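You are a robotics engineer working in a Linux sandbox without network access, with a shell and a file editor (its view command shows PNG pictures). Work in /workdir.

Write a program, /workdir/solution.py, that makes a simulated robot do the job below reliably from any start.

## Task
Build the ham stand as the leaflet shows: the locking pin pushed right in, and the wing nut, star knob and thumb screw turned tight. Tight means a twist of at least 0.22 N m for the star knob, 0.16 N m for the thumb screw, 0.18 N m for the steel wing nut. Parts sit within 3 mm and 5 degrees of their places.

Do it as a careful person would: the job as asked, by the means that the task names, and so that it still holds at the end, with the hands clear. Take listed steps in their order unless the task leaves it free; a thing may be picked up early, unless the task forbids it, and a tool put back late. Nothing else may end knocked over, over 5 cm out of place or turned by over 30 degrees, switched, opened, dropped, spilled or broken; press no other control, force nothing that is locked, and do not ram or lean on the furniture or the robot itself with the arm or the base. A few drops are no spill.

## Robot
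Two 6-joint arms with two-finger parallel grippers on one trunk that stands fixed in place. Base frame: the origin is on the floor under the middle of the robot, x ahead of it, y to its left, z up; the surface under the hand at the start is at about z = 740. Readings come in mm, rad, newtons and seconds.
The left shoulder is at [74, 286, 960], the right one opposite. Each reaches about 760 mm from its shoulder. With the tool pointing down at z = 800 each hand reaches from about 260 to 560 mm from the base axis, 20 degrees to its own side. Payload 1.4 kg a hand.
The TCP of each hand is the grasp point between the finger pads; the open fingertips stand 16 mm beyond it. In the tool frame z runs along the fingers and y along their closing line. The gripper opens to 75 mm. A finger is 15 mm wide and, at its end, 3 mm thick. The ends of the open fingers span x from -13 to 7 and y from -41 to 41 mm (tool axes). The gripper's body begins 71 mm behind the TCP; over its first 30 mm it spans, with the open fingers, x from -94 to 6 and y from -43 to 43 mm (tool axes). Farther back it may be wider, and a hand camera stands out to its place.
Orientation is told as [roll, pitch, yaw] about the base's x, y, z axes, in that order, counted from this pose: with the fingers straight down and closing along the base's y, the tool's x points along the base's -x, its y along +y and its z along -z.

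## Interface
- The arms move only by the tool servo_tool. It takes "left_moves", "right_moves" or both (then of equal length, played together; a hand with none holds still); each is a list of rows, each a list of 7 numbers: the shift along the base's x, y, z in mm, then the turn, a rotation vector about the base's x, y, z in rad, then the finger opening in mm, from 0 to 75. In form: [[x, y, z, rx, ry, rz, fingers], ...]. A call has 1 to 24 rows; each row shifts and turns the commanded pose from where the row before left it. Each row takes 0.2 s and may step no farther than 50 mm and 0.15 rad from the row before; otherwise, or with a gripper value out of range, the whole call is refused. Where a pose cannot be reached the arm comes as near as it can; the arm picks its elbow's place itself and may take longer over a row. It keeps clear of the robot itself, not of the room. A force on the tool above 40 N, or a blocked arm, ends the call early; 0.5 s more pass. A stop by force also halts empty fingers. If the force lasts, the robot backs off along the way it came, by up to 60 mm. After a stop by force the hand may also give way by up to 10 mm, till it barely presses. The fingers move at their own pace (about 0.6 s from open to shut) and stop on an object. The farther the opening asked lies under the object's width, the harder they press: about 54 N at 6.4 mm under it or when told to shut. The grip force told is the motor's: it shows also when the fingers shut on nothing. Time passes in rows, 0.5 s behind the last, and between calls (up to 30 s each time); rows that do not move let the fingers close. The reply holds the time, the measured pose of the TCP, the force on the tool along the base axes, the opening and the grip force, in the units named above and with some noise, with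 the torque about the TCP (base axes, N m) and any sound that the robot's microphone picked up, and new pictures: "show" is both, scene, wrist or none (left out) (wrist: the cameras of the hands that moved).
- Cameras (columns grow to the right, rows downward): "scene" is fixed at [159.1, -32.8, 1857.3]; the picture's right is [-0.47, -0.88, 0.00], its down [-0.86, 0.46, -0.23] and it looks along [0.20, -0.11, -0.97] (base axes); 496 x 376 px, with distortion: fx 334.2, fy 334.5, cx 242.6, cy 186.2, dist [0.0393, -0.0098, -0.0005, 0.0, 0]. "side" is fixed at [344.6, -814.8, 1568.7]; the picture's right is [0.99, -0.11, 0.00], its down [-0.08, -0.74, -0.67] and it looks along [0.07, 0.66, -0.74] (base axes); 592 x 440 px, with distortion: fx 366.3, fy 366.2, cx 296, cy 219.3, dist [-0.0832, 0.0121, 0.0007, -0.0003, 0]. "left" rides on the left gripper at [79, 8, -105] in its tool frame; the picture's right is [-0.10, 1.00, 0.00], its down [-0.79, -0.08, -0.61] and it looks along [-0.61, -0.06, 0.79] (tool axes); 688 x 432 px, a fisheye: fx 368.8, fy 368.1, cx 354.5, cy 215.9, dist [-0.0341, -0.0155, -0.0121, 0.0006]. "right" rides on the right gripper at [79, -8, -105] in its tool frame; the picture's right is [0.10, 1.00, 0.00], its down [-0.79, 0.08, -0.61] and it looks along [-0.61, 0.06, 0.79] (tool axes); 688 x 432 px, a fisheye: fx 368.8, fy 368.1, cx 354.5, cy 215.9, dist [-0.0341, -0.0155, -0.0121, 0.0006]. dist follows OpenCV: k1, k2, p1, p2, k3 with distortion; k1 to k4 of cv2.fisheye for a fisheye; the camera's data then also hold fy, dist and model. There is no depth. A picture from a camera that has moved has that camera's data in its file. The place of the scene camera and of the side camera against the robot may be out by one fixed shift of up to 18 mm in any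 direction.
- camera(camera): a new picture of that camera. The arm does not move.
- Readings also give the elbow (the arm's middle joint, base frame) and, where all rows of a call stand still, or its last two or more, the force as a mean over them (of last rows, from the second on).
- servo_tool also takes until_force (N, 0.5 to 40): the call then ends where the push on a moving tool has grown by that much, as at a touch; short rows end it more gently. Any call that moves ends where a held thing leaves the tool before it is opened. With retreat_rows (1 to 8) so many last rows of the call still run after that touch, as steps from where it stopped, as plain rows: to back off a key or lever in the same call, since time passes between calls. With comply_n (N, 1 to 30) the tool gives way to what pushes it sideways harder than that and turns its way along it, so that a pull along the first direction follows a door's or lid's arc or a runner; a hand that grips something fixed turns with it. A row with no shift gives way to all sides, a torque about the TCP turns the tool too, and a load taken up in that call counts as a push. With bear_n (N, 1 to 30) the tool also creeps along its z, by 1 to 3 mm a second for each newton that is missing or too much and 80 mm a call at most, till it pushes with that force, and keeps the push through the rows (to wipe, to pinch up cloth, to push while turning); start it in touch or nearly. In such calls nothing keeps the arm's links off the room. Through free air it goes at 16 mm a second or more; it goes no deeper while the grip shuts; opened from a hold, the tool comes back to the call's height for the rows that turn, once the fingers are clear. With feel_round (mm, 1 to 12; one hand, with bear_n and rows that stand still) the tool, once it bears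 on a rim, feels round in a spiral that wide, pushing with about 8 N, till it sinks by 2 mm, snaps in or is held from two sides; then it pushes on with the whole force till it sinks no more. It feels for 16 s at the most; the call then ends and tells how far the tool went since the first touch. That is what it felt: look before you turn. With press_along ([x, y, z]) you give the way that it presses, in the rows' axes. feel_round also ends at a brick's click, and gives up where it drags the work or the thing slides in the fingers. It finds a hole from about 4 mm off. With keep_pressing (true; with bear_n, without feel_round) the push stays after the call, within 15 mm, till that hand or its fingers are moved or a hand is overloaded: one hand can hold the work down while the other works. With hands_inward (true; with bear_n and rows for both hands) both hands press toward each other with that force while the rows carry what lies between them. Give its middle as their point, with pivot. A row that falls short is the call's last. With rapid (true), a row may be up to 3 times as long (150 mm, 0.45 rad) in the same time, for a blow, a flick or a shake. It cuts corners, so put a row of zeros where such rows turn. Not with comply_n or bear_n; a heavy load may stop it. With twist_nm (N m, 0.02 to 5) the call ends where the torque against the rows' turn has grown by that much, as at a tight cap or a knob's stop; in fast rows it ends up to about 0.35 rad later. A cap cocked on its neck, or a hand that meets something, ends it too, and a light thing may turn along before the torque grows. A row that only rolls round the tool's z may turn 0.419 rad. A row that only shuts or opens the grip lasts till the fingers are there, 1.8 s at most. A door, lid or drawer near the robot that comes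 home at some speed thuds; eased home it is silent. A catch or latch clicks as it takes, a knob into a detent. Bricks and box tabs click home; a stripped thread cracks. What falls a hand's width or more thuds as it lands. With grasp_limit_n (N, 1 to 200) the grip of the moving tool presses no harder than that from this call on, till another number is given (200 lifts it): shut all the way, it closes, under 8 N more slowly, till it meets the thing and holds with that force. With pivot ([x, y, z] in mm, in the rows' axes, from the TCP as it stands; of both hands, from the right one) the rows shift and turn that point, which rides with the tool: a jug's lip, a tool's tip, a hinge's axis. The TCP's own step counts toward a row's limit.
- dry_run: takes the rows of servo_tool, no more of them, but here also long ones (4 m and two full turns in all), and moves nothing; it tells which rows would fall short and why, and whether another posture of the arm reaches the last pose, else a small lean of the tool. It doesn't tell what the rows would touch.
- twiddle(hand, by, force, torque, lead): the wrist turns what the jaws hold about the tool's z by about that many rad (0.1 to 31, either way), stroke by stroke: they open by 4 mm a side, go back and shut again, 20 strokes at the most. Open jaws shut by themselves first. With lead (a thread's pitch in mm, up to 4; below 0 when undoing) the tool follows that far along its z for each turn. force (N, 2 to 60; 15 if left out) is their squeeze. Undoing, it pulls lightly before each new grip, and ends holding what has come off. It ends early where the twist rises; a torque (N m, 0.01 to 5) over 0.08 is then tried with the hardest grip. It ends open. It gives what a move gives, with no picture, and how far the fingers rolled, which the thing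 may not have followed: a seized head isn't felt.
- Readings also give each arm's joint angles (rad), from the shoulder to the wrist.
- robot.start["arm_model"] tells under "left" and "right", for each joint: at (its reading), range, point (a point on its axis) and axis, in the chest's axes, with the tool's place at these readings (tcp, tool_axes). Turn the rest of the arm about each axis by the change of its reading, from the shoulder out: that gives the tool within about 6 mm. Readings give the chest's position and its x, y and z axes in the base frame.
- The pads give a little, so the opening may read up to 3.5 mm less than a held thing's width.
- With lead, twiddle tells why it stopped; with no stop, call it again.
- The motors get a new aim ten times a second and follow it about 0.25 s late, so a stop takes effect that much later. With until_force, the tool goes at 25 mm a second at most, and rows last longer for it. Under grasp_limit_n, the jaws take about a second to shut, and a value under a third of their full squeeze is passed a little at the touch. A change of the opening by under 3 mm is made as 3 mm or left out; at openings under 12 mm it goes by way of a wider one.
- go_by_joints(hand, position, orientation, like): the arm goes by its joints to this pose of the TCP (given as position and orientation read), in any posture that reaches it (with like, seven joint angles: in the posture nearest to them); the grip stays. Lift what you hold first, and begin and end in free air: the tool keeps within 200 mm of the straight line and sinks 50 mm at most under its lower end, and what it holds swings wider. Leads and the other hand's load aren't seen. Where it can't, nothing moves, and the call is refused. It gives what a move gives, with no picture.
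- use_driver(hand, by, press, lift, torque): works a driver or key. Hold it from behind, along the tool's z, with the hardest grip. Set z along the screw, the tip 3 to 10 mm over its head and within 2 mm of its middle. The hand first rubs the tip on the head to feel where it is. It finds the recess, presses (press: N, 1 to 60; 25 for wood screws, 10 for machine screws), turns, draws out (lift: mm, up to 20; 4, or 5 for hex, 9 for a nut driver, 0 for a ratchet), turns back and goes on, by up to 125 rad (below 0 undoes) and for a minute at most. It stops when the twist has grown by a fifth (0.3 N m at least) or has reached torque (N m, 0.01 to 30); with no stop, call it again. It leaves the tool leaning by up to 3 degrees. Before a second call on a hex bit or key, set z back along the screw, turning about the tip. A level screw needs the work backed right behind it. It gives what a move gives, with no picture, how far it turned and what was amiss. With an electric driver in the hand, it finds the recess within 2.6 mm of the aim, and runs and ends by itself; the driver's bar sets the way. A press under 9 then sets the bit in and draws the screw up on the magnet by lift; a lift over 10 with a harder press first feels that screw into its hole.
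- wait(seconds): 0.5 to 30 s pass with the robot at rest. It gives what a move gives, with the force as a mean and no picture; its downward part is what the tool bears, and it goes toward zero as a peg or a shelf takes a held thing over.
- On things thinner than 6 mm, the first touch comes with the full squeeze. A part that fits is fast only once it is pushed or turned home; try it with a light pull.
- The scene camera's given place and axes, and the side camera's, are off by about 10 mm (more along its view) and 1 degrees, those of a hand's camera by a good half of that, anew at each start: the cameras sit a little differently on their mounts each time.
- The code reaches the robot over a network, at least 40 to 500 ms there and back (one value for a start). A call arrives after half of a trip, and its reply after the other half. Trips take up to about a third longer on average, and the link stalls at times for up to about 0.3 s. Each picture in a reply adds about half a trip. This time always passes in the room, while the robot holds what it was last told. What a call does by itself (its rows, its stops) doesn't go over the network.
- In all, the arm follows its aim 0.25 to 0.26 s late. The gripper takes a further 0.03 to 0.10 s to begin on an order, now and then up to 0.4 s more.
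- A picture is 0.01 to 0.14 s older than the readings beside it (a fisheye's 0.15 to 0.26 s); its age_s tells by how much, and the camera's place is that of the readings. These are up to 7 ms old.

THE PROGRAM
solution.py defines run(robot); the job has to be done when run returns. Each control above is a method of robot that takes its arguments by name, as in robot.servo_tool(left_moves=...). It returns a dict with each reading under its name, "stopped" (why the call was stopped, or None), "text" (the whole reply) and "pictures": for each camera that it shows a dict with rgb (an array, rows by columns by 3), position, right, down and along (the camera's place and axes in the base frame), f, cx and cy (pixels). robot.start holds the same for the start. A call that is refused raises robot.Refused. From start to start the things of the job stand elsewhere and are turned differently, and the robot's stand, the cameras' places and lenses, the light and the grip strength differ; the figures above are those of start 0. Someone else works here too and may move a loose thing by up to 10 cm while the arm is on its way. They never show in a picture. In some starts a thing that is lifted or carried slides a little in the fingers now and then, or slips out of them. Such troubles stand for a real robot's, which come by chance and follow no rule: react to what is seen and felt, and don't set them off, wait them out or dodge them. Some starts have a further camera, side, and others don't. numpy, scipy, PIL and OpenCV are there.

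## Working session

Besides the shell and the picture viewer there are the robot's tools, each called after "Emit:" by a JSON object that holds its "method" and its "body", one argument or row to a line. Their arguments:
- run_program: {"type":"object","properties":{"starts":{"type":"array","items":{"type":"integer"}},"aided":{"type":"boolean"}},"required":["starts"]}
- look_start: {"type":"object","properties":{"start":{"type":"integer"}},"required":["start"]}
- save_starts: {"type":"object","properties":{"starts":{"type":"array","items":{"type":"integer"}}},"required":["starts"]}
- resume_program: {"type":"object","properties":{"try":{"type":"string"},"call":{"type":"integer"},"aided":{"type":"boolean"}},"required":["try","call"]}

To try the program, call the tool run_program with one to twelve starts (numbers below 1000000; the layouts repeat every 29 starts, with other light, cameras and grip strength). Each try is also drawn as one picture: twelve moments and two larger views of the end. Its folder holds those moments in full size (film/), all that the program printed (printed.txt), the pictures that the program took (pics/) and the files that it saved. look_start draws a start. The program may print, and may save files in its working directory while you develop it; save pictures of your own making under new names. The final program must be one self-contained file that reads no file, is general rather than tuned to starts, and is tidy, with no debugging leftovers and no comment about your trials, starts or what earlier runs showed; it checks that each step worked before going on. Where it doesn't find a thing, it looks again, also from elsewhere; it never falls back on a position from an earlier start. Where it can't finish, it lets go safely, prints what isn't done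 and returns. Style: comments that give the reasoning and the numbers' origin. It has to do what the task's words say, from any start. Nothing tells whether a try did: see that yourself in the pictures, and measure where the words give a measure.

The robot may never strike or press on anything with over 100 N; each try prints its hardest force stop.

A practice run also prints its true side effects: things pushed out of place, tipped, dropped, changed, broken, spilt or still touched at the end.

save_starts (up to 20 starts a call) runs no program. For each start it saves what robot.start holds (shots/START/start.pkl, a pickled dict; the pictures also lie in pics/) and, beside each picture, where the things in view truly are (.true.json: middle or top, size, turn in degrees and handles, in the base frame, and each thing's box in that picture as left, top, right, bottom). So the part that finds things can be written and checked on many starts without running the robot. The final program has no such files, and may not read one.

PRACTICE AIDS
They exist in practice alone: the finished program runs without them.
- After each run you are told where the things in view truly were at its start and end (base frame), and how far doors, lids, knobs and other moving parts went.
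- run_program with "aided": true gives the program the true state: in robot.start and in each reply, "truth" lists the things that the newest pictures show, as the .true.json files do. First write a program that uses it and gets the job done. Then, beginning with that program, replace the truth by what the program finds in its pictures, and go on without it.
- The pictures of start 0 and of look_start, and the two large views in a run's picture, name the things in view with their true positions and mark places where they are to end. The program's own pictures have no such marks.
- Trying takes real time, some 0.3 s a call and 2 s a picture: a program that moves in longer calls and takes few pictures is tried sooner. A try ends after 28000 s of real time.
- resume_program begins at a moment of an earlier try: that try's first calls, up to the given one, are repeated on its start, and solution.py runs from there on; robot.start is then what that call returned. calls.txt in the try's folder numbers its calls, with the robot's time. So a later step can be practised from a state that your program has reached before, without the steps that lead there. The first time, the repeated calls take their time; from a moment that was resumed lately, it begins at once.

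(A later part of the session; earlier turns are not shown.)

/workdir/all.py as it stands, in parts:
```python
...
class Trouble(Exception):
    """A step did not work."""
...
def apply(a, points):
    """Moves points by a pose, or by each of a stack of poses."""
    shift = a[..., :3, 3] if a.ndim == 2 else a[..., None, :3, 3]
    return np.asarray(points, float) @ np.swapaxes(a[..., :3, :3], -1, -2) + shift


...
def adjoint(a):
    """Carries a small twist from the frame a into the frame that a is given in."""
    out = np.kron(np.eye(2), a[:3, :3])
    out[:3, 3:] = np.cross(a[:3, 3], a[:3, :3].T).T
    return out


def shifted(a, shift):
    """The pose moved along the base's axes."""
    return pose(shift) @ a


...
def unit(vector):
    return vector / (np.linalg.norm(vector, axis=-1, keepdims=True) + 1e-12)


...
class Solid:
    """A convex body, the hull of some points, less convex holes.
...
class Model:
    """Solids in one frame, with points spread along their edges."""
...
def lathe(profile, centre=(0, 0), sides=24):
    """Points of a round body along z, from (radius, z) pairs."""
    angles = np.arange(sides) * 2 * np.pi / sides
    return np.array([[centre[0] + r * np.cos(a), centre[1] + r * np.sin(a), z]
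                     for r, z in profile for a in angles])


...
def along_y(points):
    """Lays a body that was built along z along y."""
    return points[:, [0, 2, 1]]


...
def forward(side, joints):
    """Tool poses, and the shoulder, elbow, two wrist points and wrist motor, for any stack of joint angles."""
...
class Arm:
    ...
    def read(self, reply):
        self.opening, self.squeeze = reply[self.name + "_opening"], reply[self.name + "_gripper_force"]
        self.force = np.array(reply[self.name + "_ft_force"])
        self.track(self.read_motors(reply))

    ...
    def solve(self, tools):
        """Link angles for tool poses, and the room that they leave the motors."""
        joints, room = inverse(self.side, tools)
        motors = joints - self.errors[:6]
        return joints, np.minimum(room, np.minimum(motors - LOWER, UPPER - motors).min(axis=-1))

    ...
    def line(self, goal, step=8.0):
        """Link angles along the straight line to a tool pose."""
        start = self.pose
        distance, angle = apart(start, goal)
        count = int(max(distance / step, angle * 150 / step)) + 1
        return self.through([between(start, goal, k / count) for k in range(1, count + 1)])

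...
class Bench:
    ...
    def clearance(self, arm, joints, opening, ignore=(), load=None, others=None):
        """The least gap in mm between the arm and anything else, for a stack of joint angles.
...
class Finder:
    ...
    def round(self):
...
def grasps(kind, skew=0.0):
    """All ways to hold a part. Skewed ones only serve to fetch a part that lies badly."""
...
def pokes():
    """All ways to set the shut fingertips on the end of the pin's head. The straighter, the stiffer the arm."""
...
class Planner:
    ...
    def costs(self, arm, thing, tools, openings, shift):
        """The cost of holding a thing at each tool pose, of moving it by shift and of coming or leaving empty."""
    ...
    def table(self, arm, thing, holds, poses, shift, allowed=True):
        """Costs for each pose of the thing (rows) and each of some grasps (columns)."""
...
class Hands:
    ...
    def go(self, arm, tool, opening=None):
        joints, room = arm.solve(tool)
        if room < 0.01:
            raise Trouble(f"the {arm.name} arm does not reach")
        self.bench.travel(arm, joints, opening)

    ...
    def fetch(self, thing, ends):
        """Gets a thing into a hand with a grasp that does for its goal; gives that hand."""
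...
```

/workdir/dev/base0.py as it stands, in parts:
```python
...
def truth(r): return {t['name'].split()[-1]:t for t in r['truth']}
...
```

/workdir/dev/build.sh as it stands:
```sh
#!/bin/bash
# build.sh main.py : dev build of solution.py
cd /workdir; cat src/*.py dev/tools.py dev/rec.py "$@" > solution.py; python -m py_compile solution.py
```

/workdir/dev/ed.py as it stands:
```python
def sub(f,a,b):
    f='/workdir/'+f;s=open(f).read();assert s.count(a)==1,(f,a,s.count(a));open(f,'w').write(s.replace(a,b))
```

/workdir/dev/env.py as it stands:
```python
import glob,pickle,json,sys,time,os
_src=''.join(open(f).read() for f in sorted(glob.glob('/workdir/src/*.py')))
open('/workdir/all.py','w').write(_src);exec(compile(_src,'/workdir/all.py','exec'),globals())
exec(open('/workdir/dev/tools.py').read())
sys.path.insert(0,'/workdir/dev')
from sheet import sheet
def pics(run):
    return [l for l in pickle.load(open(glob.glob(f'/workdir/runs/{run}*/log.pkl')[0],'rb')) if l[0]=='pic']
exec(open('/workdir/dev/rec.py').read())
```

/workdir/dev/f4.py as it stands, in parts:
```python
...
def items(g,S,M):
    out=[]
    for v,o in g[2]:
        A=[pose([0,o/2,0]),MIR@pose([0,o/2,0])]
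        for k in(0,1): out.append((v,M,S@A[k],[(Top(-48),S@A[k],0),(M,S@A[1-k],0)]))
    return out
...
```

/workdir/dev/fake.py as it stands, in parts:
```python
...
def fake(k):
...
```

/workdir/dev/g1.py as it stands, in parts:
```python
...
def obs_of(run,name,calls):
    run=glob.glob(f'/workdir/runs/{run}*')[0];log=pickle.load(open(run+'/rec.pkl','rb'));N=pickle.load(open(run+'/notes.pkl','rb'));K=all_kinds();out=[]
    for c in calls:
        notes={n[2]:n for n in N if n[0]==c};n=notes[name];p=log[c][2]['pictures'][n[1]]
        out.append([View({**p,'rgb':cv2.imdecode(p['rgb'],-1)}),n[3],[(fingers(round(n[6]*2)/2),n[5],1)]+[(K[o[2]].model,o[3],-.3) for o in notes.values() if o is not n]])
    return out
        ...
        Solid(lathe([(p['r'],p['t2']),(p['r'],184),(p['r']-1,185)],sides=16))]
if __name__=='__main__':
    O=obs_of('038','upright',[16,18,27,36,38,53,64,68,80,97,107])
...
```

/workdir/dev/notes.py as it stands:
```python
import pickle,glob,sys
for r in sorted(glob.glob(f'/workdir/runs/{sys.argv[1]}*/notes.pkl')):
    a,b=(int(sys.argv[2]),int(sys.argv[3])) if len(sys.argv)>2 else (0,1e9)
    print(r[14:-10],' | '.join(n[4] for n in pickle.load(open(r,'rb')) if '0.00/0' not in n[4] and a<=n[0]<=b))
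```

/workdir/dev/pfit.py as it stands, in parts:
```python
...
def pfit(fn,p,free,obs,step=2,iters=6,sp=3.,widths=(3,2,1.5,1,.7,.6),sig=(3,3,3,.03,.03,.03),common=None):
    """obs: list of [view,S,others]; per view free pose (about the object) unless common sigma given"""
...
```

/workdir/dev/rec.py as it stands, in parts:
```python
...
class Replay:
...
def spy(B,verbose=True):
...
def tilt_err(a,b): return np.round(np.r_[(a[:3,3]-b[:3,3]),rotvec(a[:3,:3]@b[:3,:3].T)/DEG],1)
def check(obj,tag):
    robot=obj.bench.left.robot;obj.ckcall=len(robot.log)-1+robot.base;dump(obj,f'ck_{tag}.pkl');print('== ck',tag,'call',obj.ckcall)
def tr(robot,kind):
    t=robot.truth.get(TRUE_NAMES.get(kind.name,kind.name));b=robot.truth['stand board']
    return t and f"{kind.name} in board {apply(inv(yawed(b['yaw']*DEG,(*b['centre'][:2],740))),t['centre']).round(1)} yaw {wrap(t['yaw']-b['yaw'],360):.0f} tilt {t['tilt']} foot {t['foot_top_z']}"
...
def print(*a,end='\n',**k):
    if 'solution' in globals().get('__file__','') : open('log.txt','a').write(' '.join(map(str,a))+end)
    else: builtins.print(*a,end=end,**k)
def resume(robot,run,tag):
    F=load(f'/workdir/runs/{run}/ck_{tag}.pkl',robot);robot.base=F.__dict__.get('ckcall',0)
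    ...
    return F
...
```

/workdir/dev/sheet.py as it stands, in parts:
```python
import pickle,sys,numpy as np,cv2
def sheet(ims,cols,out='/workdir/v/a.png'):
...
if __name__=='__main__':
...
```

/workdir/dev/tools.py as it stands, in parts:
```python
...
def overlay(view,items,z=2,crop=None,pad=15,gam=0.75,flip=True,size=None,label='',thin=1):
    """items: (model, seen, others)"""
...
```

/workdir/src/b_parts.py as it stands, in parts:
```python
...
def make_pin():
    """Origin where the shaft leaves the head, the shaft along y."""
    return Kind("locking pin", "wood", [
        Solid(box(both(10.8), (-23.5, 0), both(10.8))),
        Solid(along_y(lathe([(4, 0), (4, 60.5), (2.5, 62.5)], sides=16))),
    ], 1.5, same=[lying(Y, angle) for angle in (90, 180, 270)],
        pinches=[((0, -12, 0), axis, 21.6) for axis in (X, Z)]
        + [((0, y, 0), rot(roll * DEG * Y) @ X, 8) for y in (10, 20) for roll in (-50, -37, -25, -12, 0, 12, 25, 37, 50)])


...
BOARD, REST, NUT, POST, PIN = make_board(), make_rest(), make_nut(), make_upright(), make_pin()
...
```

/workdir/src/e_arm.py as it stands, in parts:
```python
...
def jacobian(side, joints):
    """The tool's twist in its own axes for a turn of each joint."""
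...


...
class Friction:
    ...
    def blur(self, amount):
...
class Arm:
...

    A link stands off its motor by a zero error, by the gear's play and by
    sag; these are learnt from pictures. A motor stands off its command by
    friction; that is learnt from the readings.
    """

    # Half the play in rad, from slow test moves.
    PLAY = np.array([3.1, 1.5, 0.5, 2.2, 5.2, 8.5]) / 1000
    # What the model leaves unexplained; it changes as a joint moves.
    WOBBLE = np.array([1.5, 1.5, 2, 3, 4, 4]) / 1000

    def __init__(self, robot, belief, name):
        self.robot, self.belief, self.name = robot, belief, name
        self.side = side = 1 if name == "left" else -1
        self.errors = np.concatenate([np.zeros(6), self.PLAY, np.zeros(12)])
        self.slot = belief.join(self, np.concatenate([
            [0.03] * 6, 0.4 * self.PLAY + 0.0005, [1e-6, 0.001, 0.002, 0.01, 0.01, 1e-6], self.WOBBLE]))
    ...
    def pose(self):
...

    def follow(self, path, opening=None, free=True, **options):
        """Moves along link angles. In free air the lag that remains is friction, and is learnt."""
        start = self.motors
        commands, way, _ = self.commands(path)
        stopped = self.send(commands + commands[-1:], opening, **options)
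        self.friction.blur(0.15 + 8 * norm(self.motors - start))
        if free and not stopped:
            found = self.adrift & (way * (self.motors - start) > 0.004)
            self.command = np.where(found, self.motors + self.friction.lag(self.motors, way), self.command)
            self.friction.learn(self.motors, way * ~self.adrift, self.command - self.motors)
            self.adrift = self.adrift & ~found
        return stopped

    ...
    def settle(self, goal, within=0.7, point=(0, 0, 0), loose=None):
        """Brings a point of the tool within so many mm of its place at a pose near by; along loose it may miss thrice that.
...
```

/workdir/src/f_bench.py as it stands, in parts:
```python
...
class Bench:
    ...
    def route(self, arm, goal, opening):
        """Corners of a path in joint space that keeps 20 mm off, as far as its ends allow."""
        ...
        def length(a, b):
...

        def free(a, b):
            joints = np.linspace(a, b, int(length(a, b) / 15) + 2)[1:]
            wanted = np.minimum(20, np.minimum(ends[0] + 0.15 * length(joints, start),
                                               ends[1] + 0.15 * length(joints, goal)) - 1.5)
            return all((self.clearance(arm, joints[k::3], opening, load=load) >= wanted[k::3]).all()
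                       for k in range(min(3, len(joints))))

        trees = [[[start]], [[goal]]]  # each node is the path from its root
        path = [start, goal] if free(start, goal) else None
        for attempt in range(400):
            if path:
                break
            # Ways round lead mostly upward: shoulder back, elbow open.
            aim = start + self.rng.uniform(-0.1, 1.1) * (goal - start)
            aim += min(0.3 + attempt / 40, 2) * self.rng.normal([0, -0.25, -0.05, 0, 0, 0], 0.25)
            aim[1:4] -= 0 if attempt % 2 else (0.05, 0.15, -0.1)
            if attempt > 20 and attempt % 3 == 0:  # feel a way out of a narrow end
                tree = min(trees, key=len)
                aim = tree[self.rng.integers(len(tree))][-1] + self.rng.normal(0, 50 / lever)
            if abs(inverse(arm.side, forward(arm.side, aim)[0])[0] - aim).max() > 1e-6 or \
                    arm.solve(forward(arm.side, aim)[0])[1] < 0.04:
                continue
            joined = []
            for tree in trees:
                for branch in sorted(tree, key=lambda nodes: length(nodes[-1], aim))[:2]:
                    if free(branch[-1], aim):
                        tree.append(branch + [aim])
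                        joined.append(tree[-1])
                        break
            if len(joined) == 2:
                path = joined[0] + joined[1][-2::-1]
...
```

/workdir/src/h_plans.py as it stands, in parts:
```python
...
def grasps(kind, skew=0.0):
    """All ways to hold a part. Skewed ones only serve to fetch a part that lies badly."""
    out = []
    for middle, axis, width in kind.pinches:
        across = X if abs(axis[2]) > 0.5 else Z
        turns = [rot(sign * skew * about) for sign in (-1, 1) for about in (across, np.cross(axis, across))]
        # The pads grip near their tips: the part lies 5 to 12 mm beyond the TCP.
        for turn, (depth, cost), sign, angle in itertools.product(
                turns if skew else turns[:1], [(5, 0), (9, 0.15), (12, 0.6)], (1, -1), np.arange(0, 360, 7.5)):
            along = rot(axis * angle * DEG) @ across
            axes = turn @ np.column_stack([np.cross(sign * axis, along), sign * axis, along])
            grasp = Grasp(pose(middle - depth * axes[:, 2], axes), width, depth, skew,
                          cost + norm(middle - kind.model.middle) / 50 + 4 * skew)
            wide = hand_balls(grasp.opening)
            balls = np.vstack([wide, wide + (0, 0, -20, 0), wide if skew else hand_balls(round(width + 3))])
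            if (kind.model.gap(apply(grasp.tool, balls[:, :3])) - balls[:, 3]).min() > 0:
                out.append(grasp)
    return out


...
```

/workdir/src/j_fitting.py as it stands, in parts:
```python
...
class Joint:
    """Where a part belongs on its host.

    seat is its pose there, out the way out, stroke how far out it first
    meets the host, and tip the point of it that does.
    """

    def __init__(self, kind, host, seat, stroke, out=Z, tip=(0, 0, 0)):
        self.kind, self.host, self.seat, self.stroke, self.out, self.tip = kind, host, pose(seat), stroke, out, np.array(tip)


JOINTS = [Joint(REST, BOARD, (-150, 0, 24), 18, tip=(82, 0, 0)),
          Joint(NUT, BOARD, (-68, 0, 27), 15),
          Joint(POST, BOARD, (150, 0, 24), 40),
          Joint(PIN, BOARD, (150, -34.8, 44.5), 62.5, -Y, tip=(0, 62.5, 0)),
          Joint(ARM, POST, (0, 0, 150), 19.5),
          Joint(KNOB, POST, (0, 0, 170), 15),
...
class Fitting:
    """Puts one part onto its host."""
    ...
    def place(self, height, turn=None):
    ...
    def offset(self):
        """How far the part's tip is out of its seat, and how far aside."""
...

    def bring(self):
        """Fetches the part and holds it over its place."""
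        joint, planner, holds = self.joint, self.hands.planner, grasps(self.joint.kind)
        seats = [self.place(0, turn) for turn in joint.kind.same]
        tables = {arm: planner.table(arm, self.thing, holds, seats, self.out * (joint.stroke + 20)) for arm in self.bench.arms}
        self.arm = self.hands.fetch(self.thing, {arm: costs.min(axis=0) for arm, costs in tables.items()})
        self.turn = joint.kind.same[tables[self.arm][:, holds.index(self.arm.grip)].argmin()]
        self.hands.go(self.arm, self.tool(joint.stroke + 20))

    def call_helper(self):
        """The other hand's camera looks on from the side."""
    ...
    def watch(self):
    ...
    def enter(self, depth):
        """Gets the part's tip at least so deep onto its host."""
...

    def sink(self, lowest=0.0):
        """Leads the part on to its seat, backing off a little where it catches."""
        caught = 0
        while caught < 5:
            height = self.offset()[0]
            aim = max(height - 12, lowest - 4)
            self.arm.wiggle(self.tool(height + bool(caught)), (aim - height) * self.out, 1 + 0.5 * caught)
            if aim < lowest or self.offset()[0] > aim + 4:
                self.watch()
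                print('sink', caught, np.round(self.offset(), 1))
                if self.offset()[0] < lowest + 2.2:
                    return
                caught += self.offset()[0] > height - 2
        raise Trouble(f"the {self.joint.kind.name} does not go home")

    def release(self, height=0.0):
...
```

```bash
cd /workdir; python - <<'E'
import sys;sys.path.insert(0,'dev')
from ed import sub
sub('src/h_plans.py','''        across = X if abs(axis[2]) > 0.5 else Z
        turns''','''        across = unit(np.cross(axis, np.cross(X if abs(axis[2]) > 0.7 else Z, axis)))
        turns''')
E
export OMP_NUM_THREADS=1; cd dev; time python p6.py 2 8 9 19 7 15 22 23
```

```text
3020 3.0684471130371094
 2 [384. -56.] -94 
      -12 [inf inf inf 1.5 2.  inf inf 2.3 1.1 1.9 1.9] 21 wooden arm xmin 215.0
      0 [inf inf inf inf 1.6 inf inf inf 0.6 0.7 1.5] 22 wooden arm xmin 290.0
      6 [1.  0.6 0.6 0.7 0.8 0.8 0.5 0.5 0.6 0.7 1.1] 25 holder xmin 316.0
      12 [0.8 0.7 0.6 0.7 0.8 0.6 0.7 0.6 0.6 0.7 0.8] 17 holder xmin 315.0
      18 [0.7 0.7 0.6 0.7 0.8 0.5 0.6 0.6 0.6 0.7 0.6] 4 leaflet xmin 314.0
 8 [ 367. -169.] -91 
      0 [inf inf inf 1.3 1.  inf inf inf 1.1 1.  1.7] 33 locking pin xmin 284.0
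      6 [1.7 1.2 0.9 0.9 0.8 1.  0.8 0.7 0.7 0.7 1.2] 16 leaflet xmin 289.0
 9 [377.  24.] -88 
      -12 [inf inf 2.1 1.3 inf inf inf 1.7 1.3 inf 2. ] 29 locking pin xmin 226.0
      0 [inf inf inf 2.5 1.6 1.2 1.2 1.3 0.6 0.7 1.3] 32 wooden arm xmin 290.0
      6 [0.6 0.5 0.6 0.7 0.8 0.4 0.5 0.6 0.6 0.7 1. ] 33 wooden arm xmin 289.0
      12 [0.6 0.5 0.6 0.7 0.8 0.4 0.5 0.6 0.6 0.7 0.7] 39 wooden arm xmin 288.0
      18 [0.6 0.6 0.6 0.7 0.8 0.4 0.5 0.6 0.7 0.7 0.7] 35 wooden arm xmin 289.0
      24 [0.5 0.5 0.6 0.7 0.8 0.3 0.5 0.5 0.7 0.7 0.6] 31 wooden arm xmin 290.0
      30 [0.5 0.5 0.6 0.7 0.8 0.3 0.5 0.5 0.6 0.7 0.5] 33 wooden arm xmin 292.0
      40 [0.5 0.5 0.5 0.6 0.7 0.3 0.4 0.5 0.6 0.7 0.5] 43 holder xmin 298.0
      50 [0.5 0.5 0.5 0.6 0.7 0.3 0.4 0.5 0.6 0.7 0.4] 44 holder xmin 306.0
19 [ 337. -146.] -94 
      0 [inf inf 1.8 1.6 1.1 inf inf 1.6 1.1 1.  2. ] 22 leaflet xmin 243.0
      6 [inf inf inf 0.9 0.9 inf inf inf 0.9 0.9 1.6] 24 leaflet xmin 269.0
      12 [2.6 1.4 1.  0.8 0.8 1.  0.9 0.8 0.7 0.7 1.2] -2 leaflet xmin 268.0
 7 [478. -80.] 97 
      -12 [inf inf inf inf inf inf inf inf 1.4 1.1 inf] 34 star knob xmin 418.0
      0 [inf inf 0.8 0.7 inf inf inf 0.8 0.6 0.8 inf] 31 star knob xmin 374.0
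      6 [inf inf 0.7 0.6 3.4 inf inf 0.7 0.5 0.7 2.1] 28 star knob xmin 337.0
      12 [inf inf 0.7 0.5 0.6 inf inf 0.7 0.5 0.6 1.8] 26 star knob xmin 301.0
      18 [inf inf 0.7 0.5 0.6 inf inf 0.7 0.5 0.6 1.3] 24 star knob xmin 267.0
      24 [1.3 inf 0.7 0.5 0.7 1.4 inf 0.7 0.5 0.6 1.1] 20 star knob xmin 236.0
      30 [1.1 inf 0.8 0.6 0.8 1.  inf 0.8 0.6 0.7 0.8] 17 star knob xmin 207.0
      40 [0.8 0.8 0.8 0.6 0.8 0.6 0.7 0.8 0.6 0.7 0.7] -2 locking pin xmin 167.0
      50 [0.6 0.6 0.6 0.6 0.8 0.4 0.5 0.6 0.6 0.7 0.6] -2 star knob xmin 138.0
15 [586. -65.] 88 
      6 [inf inf inf inf inf inf inf inf 1.5 1.1 inf] 41 wooden arm xmin 473.0
      12 [inf inf inf inf 1.2 inf inf inf 0.7 1.  inf] 47 wooden arm xmin 435.0
      18 [inf inf 0.9 0.7 inf inf inf 0.9 0.6 0.7 inf] 24 thumb screw xmin 398.0
      24 [inf inf 0.7 0.5 0.9 inf inf 0.7 0.5 0.6 2.1] 0 thumb screw xmin 363.0
      30 [inf inf 0.7 0.5 0.6 inf inf 0.7 0.5 0.6 1.8] -1 thumb screw xmin 331.0
      40 [inf inf 0.7 0.5 0.6 1.6 inf 0.7 0.5 0.6 1.1] -2 locking pin xmin 283.0
      50 [1.  2.1 0.8 0.6 0.7 0.9 1.  0.8 0.6 0.7 0.7] -1 locking pin xmin 244.0
22 [427. -17.] 92 
      -24 [inf inf inf inf inf inf inf inf inf 1.1 inf] 6 holder xmin 352.0
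      -12 [inf inf inf inf inf inf inf inf 0.9 0.8 inf] 3 holder xmin 351.0
      0 [inf inf 0.7 0.8 1.3 inf inf 0.7 0.6 0.7 2.5] 33 star knob xmin 340.0
      6 [inf inf 0.7 0.8 1.  inf inf 0.7 0.6 0.7 1.9] 31 star knob xmin 301.0
      12 [inf inf 0.7 0.5 0.6 3.3 inf 0.7 0.5 0.6 1.7] 30 star knob xmin 264.0
      18 [1.6 inf 0.8 0.5 0.6 1.4 inf 0.7 0.5 0.6 1.5] 29 star knob xmin 228.0
      24 [1.1 inf 0.8 0.6 0.7 1.1 inf 0.8 0.6 0.7 1.3] 25 star knob xmin 195.0
      30 [1.  inf 0.8 0.6 0.6 1.  inf 0.8 0.6 0.6 0.9] 22 star knob xmin 164.0
      40 [0.9 inf 0.7 0.5 0.6 0.9 1.2 0.7 0.5 0.6 0.7] 17 star knob xmin 120.0
      50 [0.6 0.6 0.7 0.5 0.6 0.5 0.6 0.7 0.6 0.6 0.6] 19 star knob xmin 85.0
23 [457.  -8.] 75 
      6 [inf inf inf inf inf inf inf inf inf 1.5 inf] 34 wooden arm xmin 328.0
      12 [inf inf inf inf inf inf inf inf 1.1 0.7 inf] 31 thumb screw xmin 329.0
      18 [inf inf inf inf inf inf inf inf 0.6 0.7 inf] 34 thumb screw xmin 311.0
      24 [inf inf 0.7 0.5 1.  inf inf 0.7 0.5 0.7 2.8] 37 thumb screw xmin 272.0
      30 [inf inf 0.8 0.5 0.8 inf inf 0.7 0.5 0.6 1.8] 35 locking pin xmin 235.0
      40 [1.1 inf 0.8 0.6 0.7 1.1 inf 0.8 0.6 0.7 1.1] 10 locking pin xmin 177.0
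      50 [1.  inf 0.7 0.6 0.6 1.  inf 0.7 0.6 0.6 0.8] -6 locking pin xmin 127.0
real	1m47.714s
user	1m38.247s
sys	0m9.395s
```

```bash
cd /workdir; cat > dev/top.py <<'E'
from fake import *
def top(B,label='',z=.4):
    m=np.full((int(800*z),int(1250*z),3),255,np.uint8)
    f=lambda p:np.stack([(560-p[:,1])*z,(950-p[:,0])*z],1).astype(np.int32)
    cv2.line(m,*map(tuple,f(np.array([[200,560],[200,-700]]))),(0,160,0))
    for t in B.things.values():
        for s in t.model.solids: cv2.polylines(m,[cv2.convexHull(f(apply(t.pose,s.points)))],True,{'wood':(180,100,0),'steel':(0,0,200),'dark':(0,0,0)}[t.kind.colour])
    cv2.putText(m,str(label),(3,14),0,.5,(0,0,0));m[-1]=0;m[:,-1]=0;return m
if __name__=='__main__': sheet([top(fake(int(k)),k) for k in sys.argv[1:]],3)
E
cd dev; python top.py 2 8 9 19 7 15 22 23 3
```

```text
(no output)
```

View /workdir/v/a.png

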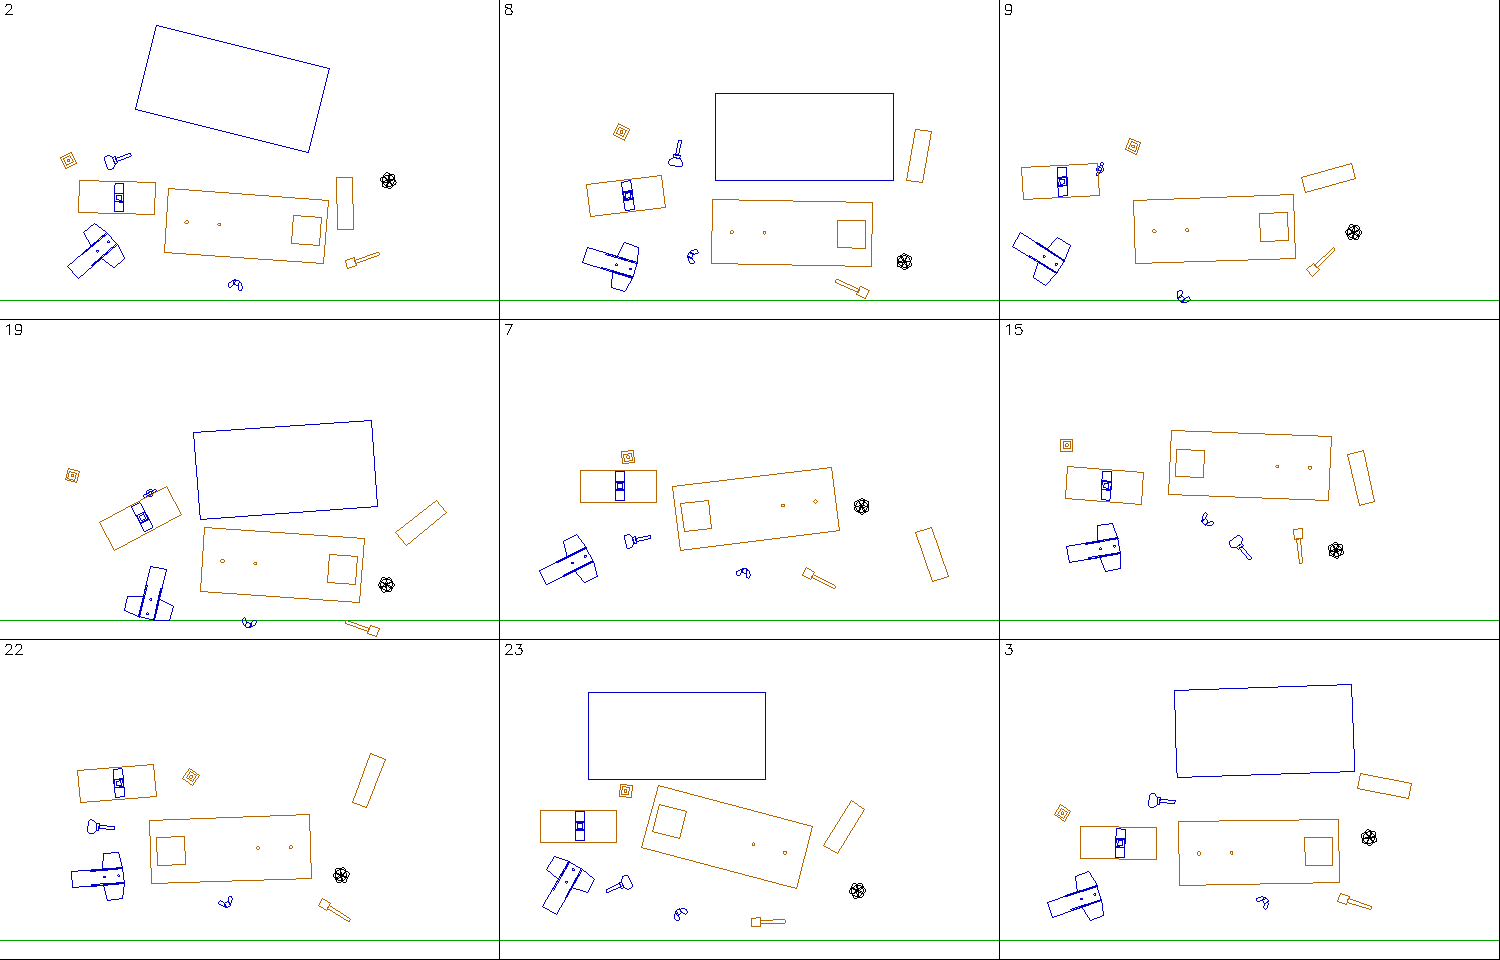

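```bash
cd /workdir; python - <<'E'
import sys;sys.path.insert(0,'dev')
from ed import sub
sub('src/b_parts.py','for roll in (-50, -37, -25, -12, 0, 12, 25, 37, 50)])','for roll in (-40, -25, 0, 25, 40)])')
sub('src/j_fitting.py','''    meets the host, and tip the point of it that does.
    """

    def __init__(self, kind, host, seat, stroke, out=Z, tip=(0, 0, 0)):
        self.kind, self.host, self.seat, self.stroke, self.out, self.tip = kind, host, pose(seat), stroke, out, np.array(tip)
''','''    meets the host, tip the point of it that does, and leave how far out
    the grip that brought it lets go.
    """

    def __init__(self, kind, host, seat, stroke, out=Z, tip=(0, 0, 0), leave=0):
        self.kind, self.host, self.seat, self.stroke = kind, host, pose(seat), stroke
        self.out, self.tip, self.leave = out, np.array(tip), leave
''')
sub('src/j_fitting.py','''(-68, 0, 27), 15),''','''(-68, 0, 27), 15, leave=6),''')
sub('src/j_fitting.py','''tip=(0, 62.5, 0)),''','''tip=(0, 62.5, 0), leave=38),''')
sub('src/j_fitting.py','''    def bring(self):
        """Fetches the part and holds it over its place."""
        joint, planner, holds = self.joint, self.hands.planner, grasps(self.joint.kind)
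        seats = [self.place(0, turn) for turn in joint.kind.same]
        tables = {arm: planner.table(arm, self.thing, holds, seats, self.out * (joint.stroke + 20)) for arm in self.bench.arms}
        self.arm = self.hands.fetch(self.thing, {arm: costs.min(axis=0) for arm, costs in tables.items()})
        self.turn = joint.kind.same[tables[self.arm][:, holds.index(self.arm.grip)].argmin()]
        self.hands.go(self.arm, self.tool(joint.stroke + 20))
''','''    def tables(self):
        """Each arm's costs of fitting the part, for each of its like turns and each grasp."""
        joint = self.joint
        seats = [self.place(joint.leave, turn) for turn in joint.kind.same]
        return {arm: self.hands.planner.table(arm, self.thing, grasps(joint.kind), seats, self.out * (joint.stroke + 12 - joint.leave))
                for arm in self.bench.arms}

    def bring(self):
        """Fetches the part and holds it over its place."""
        joint, tables = self.joint, self.tables()
        if min(costs.min() for costs in tables.values()) == np.inf:
            raise Trouble(f"no hand reaches the place of the {joint.kind.name}")
        self.arm = self.hands.fetch(self.thing, {arm: costs.min(axis=0) for arm, costs in tables.items()})
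        self.turn = joint.kind.same[tables[self.arm][:, grasps(joint.kind).index(self.arm.grip)].argmin()]
        self.hands.go(self.arm, self.tool(joint.stroke + 12))
''')
sub('src/j_fitting.py','''    def sink(self, lowest=0.0):
        """Leads the part on to its seat, backing off a little where it catches."""
        caught = 0
''','''    def sink(self):
        """Leads the part on to its seat, backing off a little where it catches."""
        caught, lowest = 0, self.joint.leave
''')
sub('src/e_arm.py','''    def follow(self, path, opening=None, free=True, **options):
        """Moves along link angles. In free air the lag that remains is friction, and is learnt."""
        start = self.motors
        commands, way, _ = self.commands(path)
''','''    def strain(self, force, point=(0, 0, 16)):
        """How far the command must lead the motors for a point of the tool to press with a force."""
        slopes = (adjoint(pose(-np.asarray(point, float))) @ jacobian(self.side, self.joints))[:3]
        return force @ self.pose[:3, :3] @ slopes / 1000 / self.STIFFNESS

    def follow(self, path, opening=None, free=True, lead=0.0, **options):
        """Moves along link angles. In free air the lag that remains is friction, and is learnt."""
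        start = self.motors
        commands, way, _ = self.commands(path)
        commands = [command + lead for command in commands]
''')
sub('src/e_arm.py','''    # What the model leaves unexplained;''','''    # N m per rad, from pressing on the table.
    STIFFNESS = np.array([80, 80, 80, 10, 10, 10])
    # What the model leaves unexplained;''')
E
cat > dev/m9.py <<'E'

@guarded
def run(robot):
    H=resume(robot,'038_start3','pin');B=H.bench;spy(B,False);F=H.finder
    J=JOINTS[3]
    W=Fitting(H,J);W.bring();W.call_helper();arm=W.arm;print(W.arm.name,W.helper and W.helper.name,W.arm.grip.tool.round(2));check(W,'hover3')
    W.enter(4);check(W,'in3');W.sink();W.release(W.offset()[0]);check(W,'left3')
    def rep(tag):
        W.thing.blur([.1,3,.1,.003,.003,.003]);W.watch();print(tag,len(robot.log)-1,np.round(W.offset(),1),tilt_err(W.thing.pose,W.place(0))[3:],arm.force,tr(robot,PIN),robot.truth['stand board']['centre'],robot.truth['stand board']['yaw'])
    rep('left')
    P=pokes();c=H.planner.table(arm,W.thing,P,[W.place(0,np.eye(4))],W.out*50)[0]+[g.cost for g in P];g=P[c.argmin()];print(c.min(),g.tool.round(2))
    tool=lambda h:W.place(h,np.eye(4))@g.tool
    H.go(arm,tool(52),0);W.watch();arm.settle(tool(44),1,16*Z,W.out)
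    for h in (34,24,14,4,-3):
        arm.follow(arm.line(tool(h),2),free=False);print('lag',tilt_err(arm.pose@pose(16*Z),tool(h)@pose(16*Z)),np.round((arm.command-arm.motors)*1000),robot.last['text'][-200:] if 'lick' in robot.last['text'] else '');rep(h)
    check(W,'end3')
E
dev/build.sh dev/m9.py; grep -n "^ *580\|^580" runs/038_start3/calls.txt | head -2; cat runs/038_start3/log.txt | tail -3
```

```text
580:580 1217.1 s servo_tool
111
== ck pin call 580
calls 112 pics 0 real 142 robot 125 clock 1217.1
```

Emit:
{"method": "resume_program", "body": {
  "try": "038_start3",
  "call": 580,
  "aided": true
}}

```text
start 3: the program ran to its end; ended at 1295 s after 43 calls; force stops 0; side effects: jamonero pin is still touched; picture: runs/040_start3/film.png
truly, at the start (base frame, mm): stand board middle [419.0, -87.0, 772.0], turned -89.0 degrees; spiked rest middle [297.0, 373.0, 765.0], turned 109.0 degrees; upright middle [517.0, 404.0, 832.0], turned -123.0 degrees; locking pin middle [293.0, -328.0, 751.0], turned 163.0 degrees; wooden arm middle [585.0, -402.0, 750.0], turned -101.0 degrees; hoof ring middle [442.0, 259.0, 818.0], turned -91.0 degrees; steel wing nut middle [295.0, -99.0, 747.0], turned -139.0 degrees; star knob middle [456.0, -363.0, 751.0], turned 128.0 degrees; thumb screw middle [547.0, 155.0, 748.0], turned 176.0 degrees; pine holder middle [442.0, 264.0, 762.0], turned -91.0 degrees; leaflet middle [722.0, -101.0, 873.0], turned -88.0 degrees
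truly, at the end (base frame, mm): stand board middle [418.0, -87.0, 772.0], turned -89.0 degrees; spiked rest middle [417.0, 29.0, 789.0], turned -89.0 degrees; upright middle [420.0, -237.0, 856.0], turned 90.0 degrees; locking pin middle [351.0, -376.0, 797.0], turned -177.0 degrees; wooden arm middle [585.0, -402.0, 750.0], turned -101.0 degrees; hoof ring middle [442.0, 259.0, 818.0], turned -91.0 degrees; steel wing nut middle [417.0, -19.0, 778.0], turned 36.0 degrees; star knob middle [456.0, -363.0, 751.0], turned 128.0 degrees; thumb screw middle [547.0, 155.0, 748.0], turned 176.0 degrees; pine holder middle [442.0, 264.0, 762.0], turned -91.0 degrees; leaflet middle [722.0, -101.0, 873.0], turned -88.0 degrees
EXC <run_path>.Trouble: the right arm finds no free way
```

```bash
cd /workdir; cat runs/040*/log.txt
```

```text
route:1158 < travel:1167 < go:1703 < bring:1854 < run:2095 < run:2086 Trouble('the right arm finds no free way')
calls 44 pics 0 real 50 robot 32 clock 1295.1
```

```bash
cd /workdir; cat > dev/r2.py <<'E'
from env import *
robot=Replay('040_start3');H=resume(robot,'038_start3','pin');B=H.bench
W=Fitting(H,JOINTS[3])
try: W.bring()
except Trouble as e: print(e)
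arm=W.arm;print(arm.grip.tool.round(2),arm.opening)
load=(PIN,arm.held.local);g=arm.solve(W.tool(74.5));print(arm.joints,g,arm.pose.round(2),W.tool(74.5).round(2))
J=np.linspace(arm.joints,g[0],12);print(B.clearance(arm,J,arm.opening,load=load),B.clearance(arm,J,arm.opening))
E
cd dev; python r2.py
```

```text
the right arm finds no free way
[[  0.    -1.     0.     0.  ]
 [ -0.92   0.     0.38 -16.59]
 [ -0.38   0.    -0.92  11.09]
 [  0.     0.     0.     1.  ]] 21.1
[-0.087  0.282  2.22   0.6    1.932  1.429] (array([0.266, 0.027, 2.63 , 0.121, 1.658, 0.25 ]), np.float64(0.42449997009375817)) [[  -0.05    1.      0.01  348.77]
 [   0.93    0.04   -0.36 -343.37]
 [  -0.36   -0.01   -0.93  807.88]
 [   0.      0.      0.      1.  ]] [[  -0.93   -0.      0.37  292.85]
 [   0.      1.      0.01 -240.22]
 [  -0.37    0.01   -0.93  795.23]
 [   0.      0.      0.      1.  ]]
[21.326 13.116 17.766 14.096  8.776  1.777  3.544  9.882 12.352  6.637  8.674 12.   ] [21.326 13.116 17.766 14.096  8.776  1.777  3.544  9.882 15.195 20.786 21.901 15.615]
```

```bash
cd /workdir; python - <<'E'
import re
f='src/f_bench.py';s=open(f).read()
a=s.index('        def free(a, b):');b=s.index('            joined = []')
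s=s[:a]+'''        def free(a, b):
            joints = np.linspace(a, b, int(length(a, b) / 15) + 2)[1:]
            wanted = np.minimum(margin, np.minimum(ends[0] + margin / 130 * length(joints, start),
                                                   ends[1] + margin / 130 * length(joints, goal)) - 1.5)
            return all((self.clearance(arm, joints[k::3], opening, load=load) >= wanted[k::3]).all()
                       for k in range(min(3, len(joints))))

        trees, margin = [[[start]], [[goal]]], 20  # each node is the path from its root
        path = [start, goal] if free(start, goal) else None
        for attempt in range(400):
            if path:
                break
            margin = np.interp(attempt, (60, 250), (20, 6))
            if attempt % 2:  # ways out of a narrow end lead mostly upward
                tree = trees[attempt // 2 % 2]
                tool = forward(arm.side, tree[self.rng.integers(len(tree))][-1])[0]
                aim = arm.solve(shifted(tool, self.rng.normal(50 * Z, 30)) @ pose(turn=self.rng.normal(0, 0.12, 3)))[0]
            else:            # and so do ways round: shoulder back, elbow open
                aim = start + self.rng.uniform(-0.1, 1.1) * (goal - start)
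                aim += min(0.3 + attempt / 40, 2) * self.rng.normal([0, -0.25, -0.05, 0, 0, 0], 0.25)
                aim[1:4] -= 0 if attempt % 4 else (0.05, 0.15, -0.1)
            again, room = arm.solve(forward(arm.side, aim)[0])
            if room < 0.04 or abs(again - aim).max() > 1e-6:
                continue
'''+s[b:]
open(f,'w').write(s)
E
cat >> dev/r2.py <<'E'
for i in range(5):
    t=time.time();p=B.route(arm,g[0],arm.opening);print(len(p),time.time()-t,min(B.clearance(arm,np.linspace(a,b,20),arm.opening,load=load).min() for a,b in zip(p,p[1:])))
E
sed -i 's/^except Trouble as e/except (Trouble,EndOfLog) as e/' dev/r2.py; cd dev; python r2.py | tail -5; ./build.sh dev/m9.py
```

```text
3 2.2607686519622803 11.999999999901902
3 2.70375394821167 11.999999999901902
3 2.7520599365234375 10.746850435911384
4 2.5776071548461914 11.34686132529454
3 3.5049619674682617 11.925164969556661
```

Emit:
{"method": "resume_program", "body": {
  "try": "038_start3",
  "call": 580,
  "aided": true
}}

```text
start 3: the program ran to its end; ended at 1235 s after 6 calls; force stops 0; side effects: none; picture: runs/041_start3/film.png
truly, at the start (base frame, mm): stand board middle [419.0, -87.0, 772.0], turned -89.0 degrees; spiked rest middle [297.0, 373.0, 765.0], turned 109.0 degrees; upright middle [517.0, 404.0, 832.0], turned -123.0 degrees; locking pin middle [293.0, -328.0, 751.0], turned 163.0 degrees; wooden arm middle [585.0, -402.0, 750.0], turned -101.0 degrees; hoof ring middle [442.0, 259.0, 818.0], turned -91.0 degrees; steel wing nut middle [295.0, -99.0, 747.0], turned -139.0 degrees; star knob middle [456.0, -363.0, 751.0], turned 128.0 degrees; thumb screw middle [547.0, 155.0, 748.0], turned 176.0 degrees; pine holder middle [442.0,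 264.0, 762.0], turned -91.0 degrees; leaflet middle [722.0, -101.0, 873.0], turned -88.0 degrees
truly, at the end (base frame, mm): stand board middle [418.0, -87.0, 772.0], turned -89.0 degrees; spiked rest middle [417.0, 29.0, 789.0], turned -89.0 degrees; upright middle [420.0, -237.0, 856.0], turned 90.0 degrees; locking pin middle [293.0, -328.0, 751.0], turned 163.0 degrees; wooden arm middle [585.0, -402.0, 750.0], turned -101.0 degrees; hoof ring middle [442.0, 259.0, 818.0], turned -91.0 degrees; steel wing nut middle [417.0, -19.0, 778.0], turned 36.0 degrees; star knob middle [456.0, -363.0, 751.0], turned 128.0 degrees; thumb screw middle [547.0, 155.0, 748.0], turned 176.0 degrees; pine holder middle [442.0, 264.0, 762.0], turned -91.0 degrees
EXC <run_path>.Trouble: the locking pin is not where it was
```

```bash
cd /workdir; cat runs/041*/log.txt
```

```text
close_on:1730 < take:1738 < fetch:1782 < bring:1854 < run:2097 < run:2088 Trouble('the locking pin is not where it was')
calls 7 pics 0 real 11 robot 7 clock 1235.4
```

```bash
cd /workdir/dev; python notes.py 041; python notes.py 040; python show.py 041 full 6
```

```text
041_start3 r3:oard 0.69/62/3 d2.6/0.4 | r3: pin 0.48/123/10 d2.3/0.6 | r6:oard 0.66/64/1 d0.9/0.1 | r6: pin 0.39/119/7 d1.6/0.2
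040_start3 r3:oard 0.64/64/5 d3.5/0.5 | r3: pin 0.51/123/9 d2.3/0.7 | r6:oard 0.65/65/1 d0.6/0.1 | r6: pin 0.42/119/8 d1.5/0.2 | r17: pin 0.62/93/7 d3.2/1.0 | r17:oard 0.70/72/4 d2.4/0.4 | r19: pin 0.59/93/0 d0.3/0.2 | r19:oard 0.85/61/6 d4.0/0.5 | r27:oard 0.88/57/1 d1.1/0.1 | r27: pin 0.59/108/4 d3.0/1.4 | r29:oard 0.61/106/2 d1.4/0.2 | r29:ight 0.70/13/2 d0.5/0.1 | r29: pin 0.44/78/1 d0.5/0.2 | r32:oard 0.61/98/3 d1.2/0.1 | r32: pin 0.42/83/1 d0.2/0.2 | r43: pin 0.54/65/3 d2.2/1.0 | r43:oard 0.73/70/1 d1.2/0.2 | r43:ight 0.66/11/0 d0.1/0.0
```

View /workdir/v/a.png

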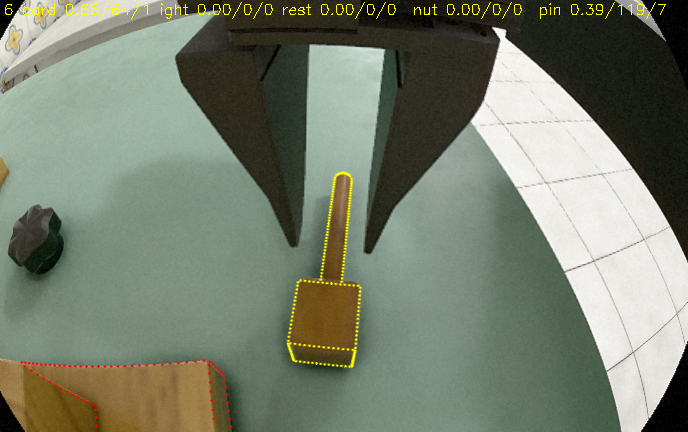

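```bash
cd /workdir/dev; python show.py 040 pin 6 17 29 32 43 27; cp ../v/a.png ../v/b.png; python show.py 040 raw pin 6 17 29 32 43 27 2>&1 | tail -1
```

```text
(no output)
```

View /workdir/v/b.png

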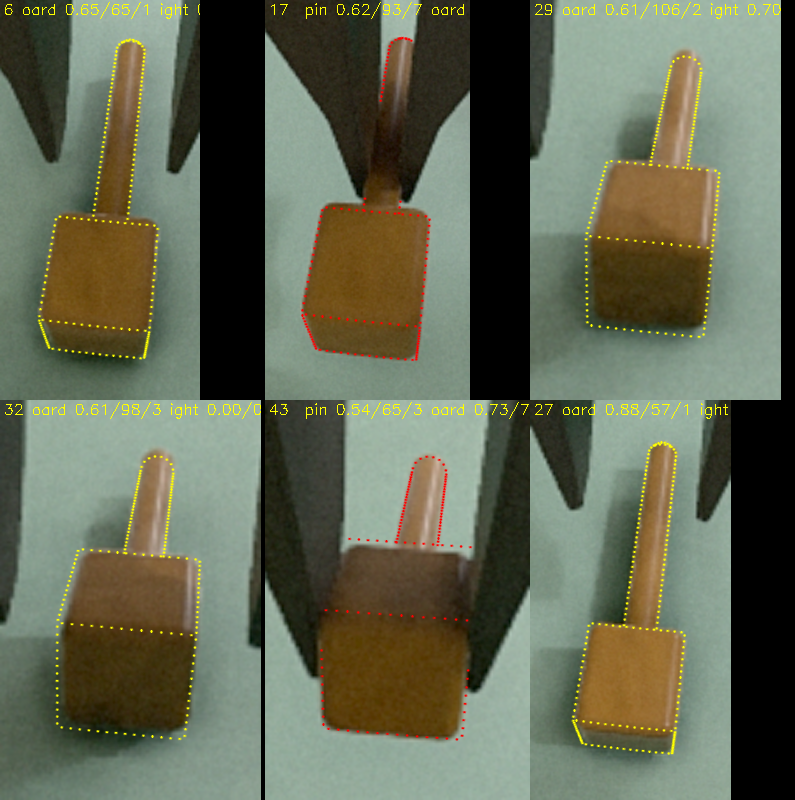

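```bash
cd /workdir/dev; cat g1.py; cat pfit.py | head -60
```

```text
from pfit import *
def obs_of(run,name,calls):
    run=glob.glob(f'/workdir/runs/{run}*')[0];log=pickle.load(open(run+'/rec.pkl','rb'));N=pickle.load(open(run+'/notes.pkl','rb'));K=all_kinds();out=[]
    for c in calls:
        notes={n[2]:n for n in N if n[0]==c};n=notes[name];p=log[c][2]['pictures'][n[1]]
        out.append([View({**p,'rgb':cv2.imdecode(p['rgb'],-1)}),n[3],[(fingers(round(n[6]*2)/2),n[5],1)]+[(K[o[2]].model,o[3],-.3) for o in notes.values() if o is not n]])
    return out
def post(p):
    return [Solid(np.vstack([box(both(15),both(15),(p['c'],p['L'])),box(both(p['w']),both(p['w']),(0,))]),[Solid(along_y(bore(p['hr'],both(15),(0,p['hz']))))]),
        Solid(np.vstack([box(both(p['t']),both(p['t']),(p['L'],p['t1'])),box(both(p['u']),both(p['u']),(p['t2'],))])),
        Solid(lathe([(p['r'],p['t2']),(p['r'],184),(p['r']-1,185)],sides=16))]
if __name__=='__main__':
    O=obs_of('038','upright',[16,18,27,36,38,53,64,68,80,97,107])
    for o in O[5:8]: o[1]=o[1]@pose((0,0,3*(o is not O[7])))
    p=pfit(post,dict(c=3.5,w=13,L=150,hr=4.3,hz=22,t=9,t1=165.6,u=7,t2=169,r=3.5),['c','w','L','hr','hz','t','t1','u','t2','r'],O,iters=8)
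    M=Model(post(p));sheet([overlay(v,[(M,S,o)],size=(480,440)) for v,S,o in O[5:]],3)
from env import *
import env
def bodies(solids): return [(b,b is s) for s in solids for b in (s,*s.holes)]
def topo(solids,step):
    T=[]
    for k,(body,own) in enumerate(bodies(solids)):
        for i,j,n1,n2 in body.edges:
            if n1@n2<np.cos(35*DEG) or own:
                c=max(1,round(norm(body.points[j]-body.points[i])/step))
                T+=[(k,i,j,s) for s in (np.arange(c)+.5)/c]
    return T
def tpts(solids,T):
    B=[b.points for b,_ in bodies(solids)]
    return np.array([B[k][i]*(1-s)+B[k][j]*s for k,i,j,s in T])
class DarkMask:
    "occluder from a static mask; used with identity pose"
    def __init__(s,view,grow=4):
        m=(view.rgb.max(2)<115).astype(np.uint8);m[290:,:]=m[290:,:];m[:165]=0
        m=cv2.morphologyEx(m,cv2.MORPH_OPEN,np.ones((3,3)))
        n,l,st,_=cv2.connectedComponentsWithStats(m);m=(l==l[425,350]).astype(np.uint8)
        s.m=cv2.dilate(m,np.ones((2*grow+1,)*2));s.v=view
    def hides(s,eye,pts,grow):
        p=s.v.project(pts).round().astype(int);return s.m[p[:,1].clip(0,431),p[:,0].clip(0,687)]>0
_P=pics('008');MASK={'right':[(DarkMask(View(_P[80][3])),np.eye(4),0)],'left':[(DarkMask(View(_P[85][3])),np.eye(4),0)]}
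def pfit(fn,p,free,obs,step=2,iters=6,sp=3.,widths=(3,2,1.5,1,.7,.6),sig=(3,3,3,.03,.03,.03),common=None):
    """obs: list of [view,S,others]; per view free pose (about the object) unless common sigma given"""
    p=dict(p);n=len(free)
    for it in range(iters):
        so=fn(p);M=Model(so,step);T=topo(so,step);assert len(T)==len(M.points)
        D=[(tpts(fn({**p,k:p[k]+.01}),T)-M.points)/.01 for k in free]
        w=widths[min(it,len(widths)-1)];Js=[];pk=[];W=[]
        N=n+(6*len(obs) if common is None else 6)
        for a,(v,S,o) in enumerate(obs):
            e=Edges(v,M,S,o,int(3*w+2))
            J=np.zeros((len(e.index),N))
            for k in range(n): J[:,k]=((v.project(apply(S,e.points+.01*D[k][e.index]))-e.pixels)*e.normals).sum(1)/.01*sp
            for k in range(6):
                d=np.zeros(6);d[k]=(common or sig)[k]*.01;J[:,n+(6*a if common is None else 0)+k]=e.shift(S@from_twist(d))/.01
            Js.append(J);pk.append(peaks(e.contrast,e.offsets));W.append(e.weight)
        J=np.vstack(Js);pl=np.vstack([a for a,b in pk]);st=np.vstack([b for a,b in pk]);W=np.concatenate(W);x=np.zeros(N)
        for _ in range(8):
            miss=pl-(J@x)[:,None];ch=st*np.exp(-.5*(miss/w)**2);tot=ch.sum(1);miss=(ch*miss).sum(1)/(tot+1e-9)
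            tr=W*tot**2/(tot+.1)/np.maximum(tot,.5);H=J.T@(J*tr[:,None])+np.eye(N);x+=np.linalg.solve(H,J.T@(tr*miss)-x)
        for k in range(n):p[free[k]]+=x[k]*sp
        for a,o in enumerate(obs): o[1]=o[1]@from_twist((x[n+6*a:n+6*a+6]*sig) if common is None else x[n:]*common)
    sd=np.sqrt(np.diag(np.linalg.inv(H)))[:n]*sp
    print('support',round((W@ch.max(1))/W.sum(),3),'rms',round(np.sqrt(tr@miss**2/tr.sum()),3),', '.join(f'{k}={p[k]:.2f}({s:.2f})' for k,s in zip(free,sd)))
    return p
```

```bash
cd /workdir/dev; cat > g3.py <<'E'
from g1 import *
def pin(p):
    a,L,r=p['a'],p['L'],p['r'];pts=[]
    dirs=[np.array(d) for d in itertools.permutations((1,0,0))]+[unit(np.array(d)) for d in ((1,1,0),(1,0,1),(0,1,1),(1,1,1.))]
    D=np.unique(np.array(dirs),axis=0)
    for s in itertools.product((-1,1),repeat=3):
        pts+=[np.array(s)*((a-r,L/2-r,a-r)+r*d)+(0,-L/2,0) for d in D]
    return [Solid(np.array(pts),smooth=True),Solid(along_y(lathe([(p['s'],0),(p['s'],p['l']-p['c']),(p['s']-p['c'],p['l'])],sides=16)),smooth=True)]
O=obs_of('040','locking pin',[3,6,17,27,29,32,43])+obs_of('041','locking pin',[3,6])+obs_of('038','locking pin',[n[0] for n in pickle.load(open('../runs/038_start3/notes.pkl','rb')) if n[2]=='locking pin'][::3])
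p=dict(a=11,L=24,r=2.5,s=4,l=62.5,c=1.5)
import pfit as PF
try: p=pfit(pin,p,['a','L','r','s','l'],O,iters=8)
except AssertionError as e: print('topo')
M=Model(pin(p));sheet([overlay(v,[(M,S,o)],size=(300,400)) for v,S,o in O[1:]],5)
E
python g3.py
```

```text
support 0.805 rms 0.312 a=10.61(0.07), L=25.75(0.23), r=2.54(0.16), s=3.66(0.04), l=61.56(0.73)
```

```bash
cd /workdir/dev; sed -i "s/a,L,r=p\['a'\],p\['L'\],p\['r'\];pts=\[\]/a,L,r=p['a'],p['L'],p['r'];pts=[];p={**p,'l':86-L}/; s/\['a','L','r','s','l'\]/['a','L','r','s']/" g3.py; python g3.py
```

```text
support 0.808 rms 0.309 a=10.49(0.06), L=25.47(0.22), r=2.52(0.16), s=3.61(0.03)
```

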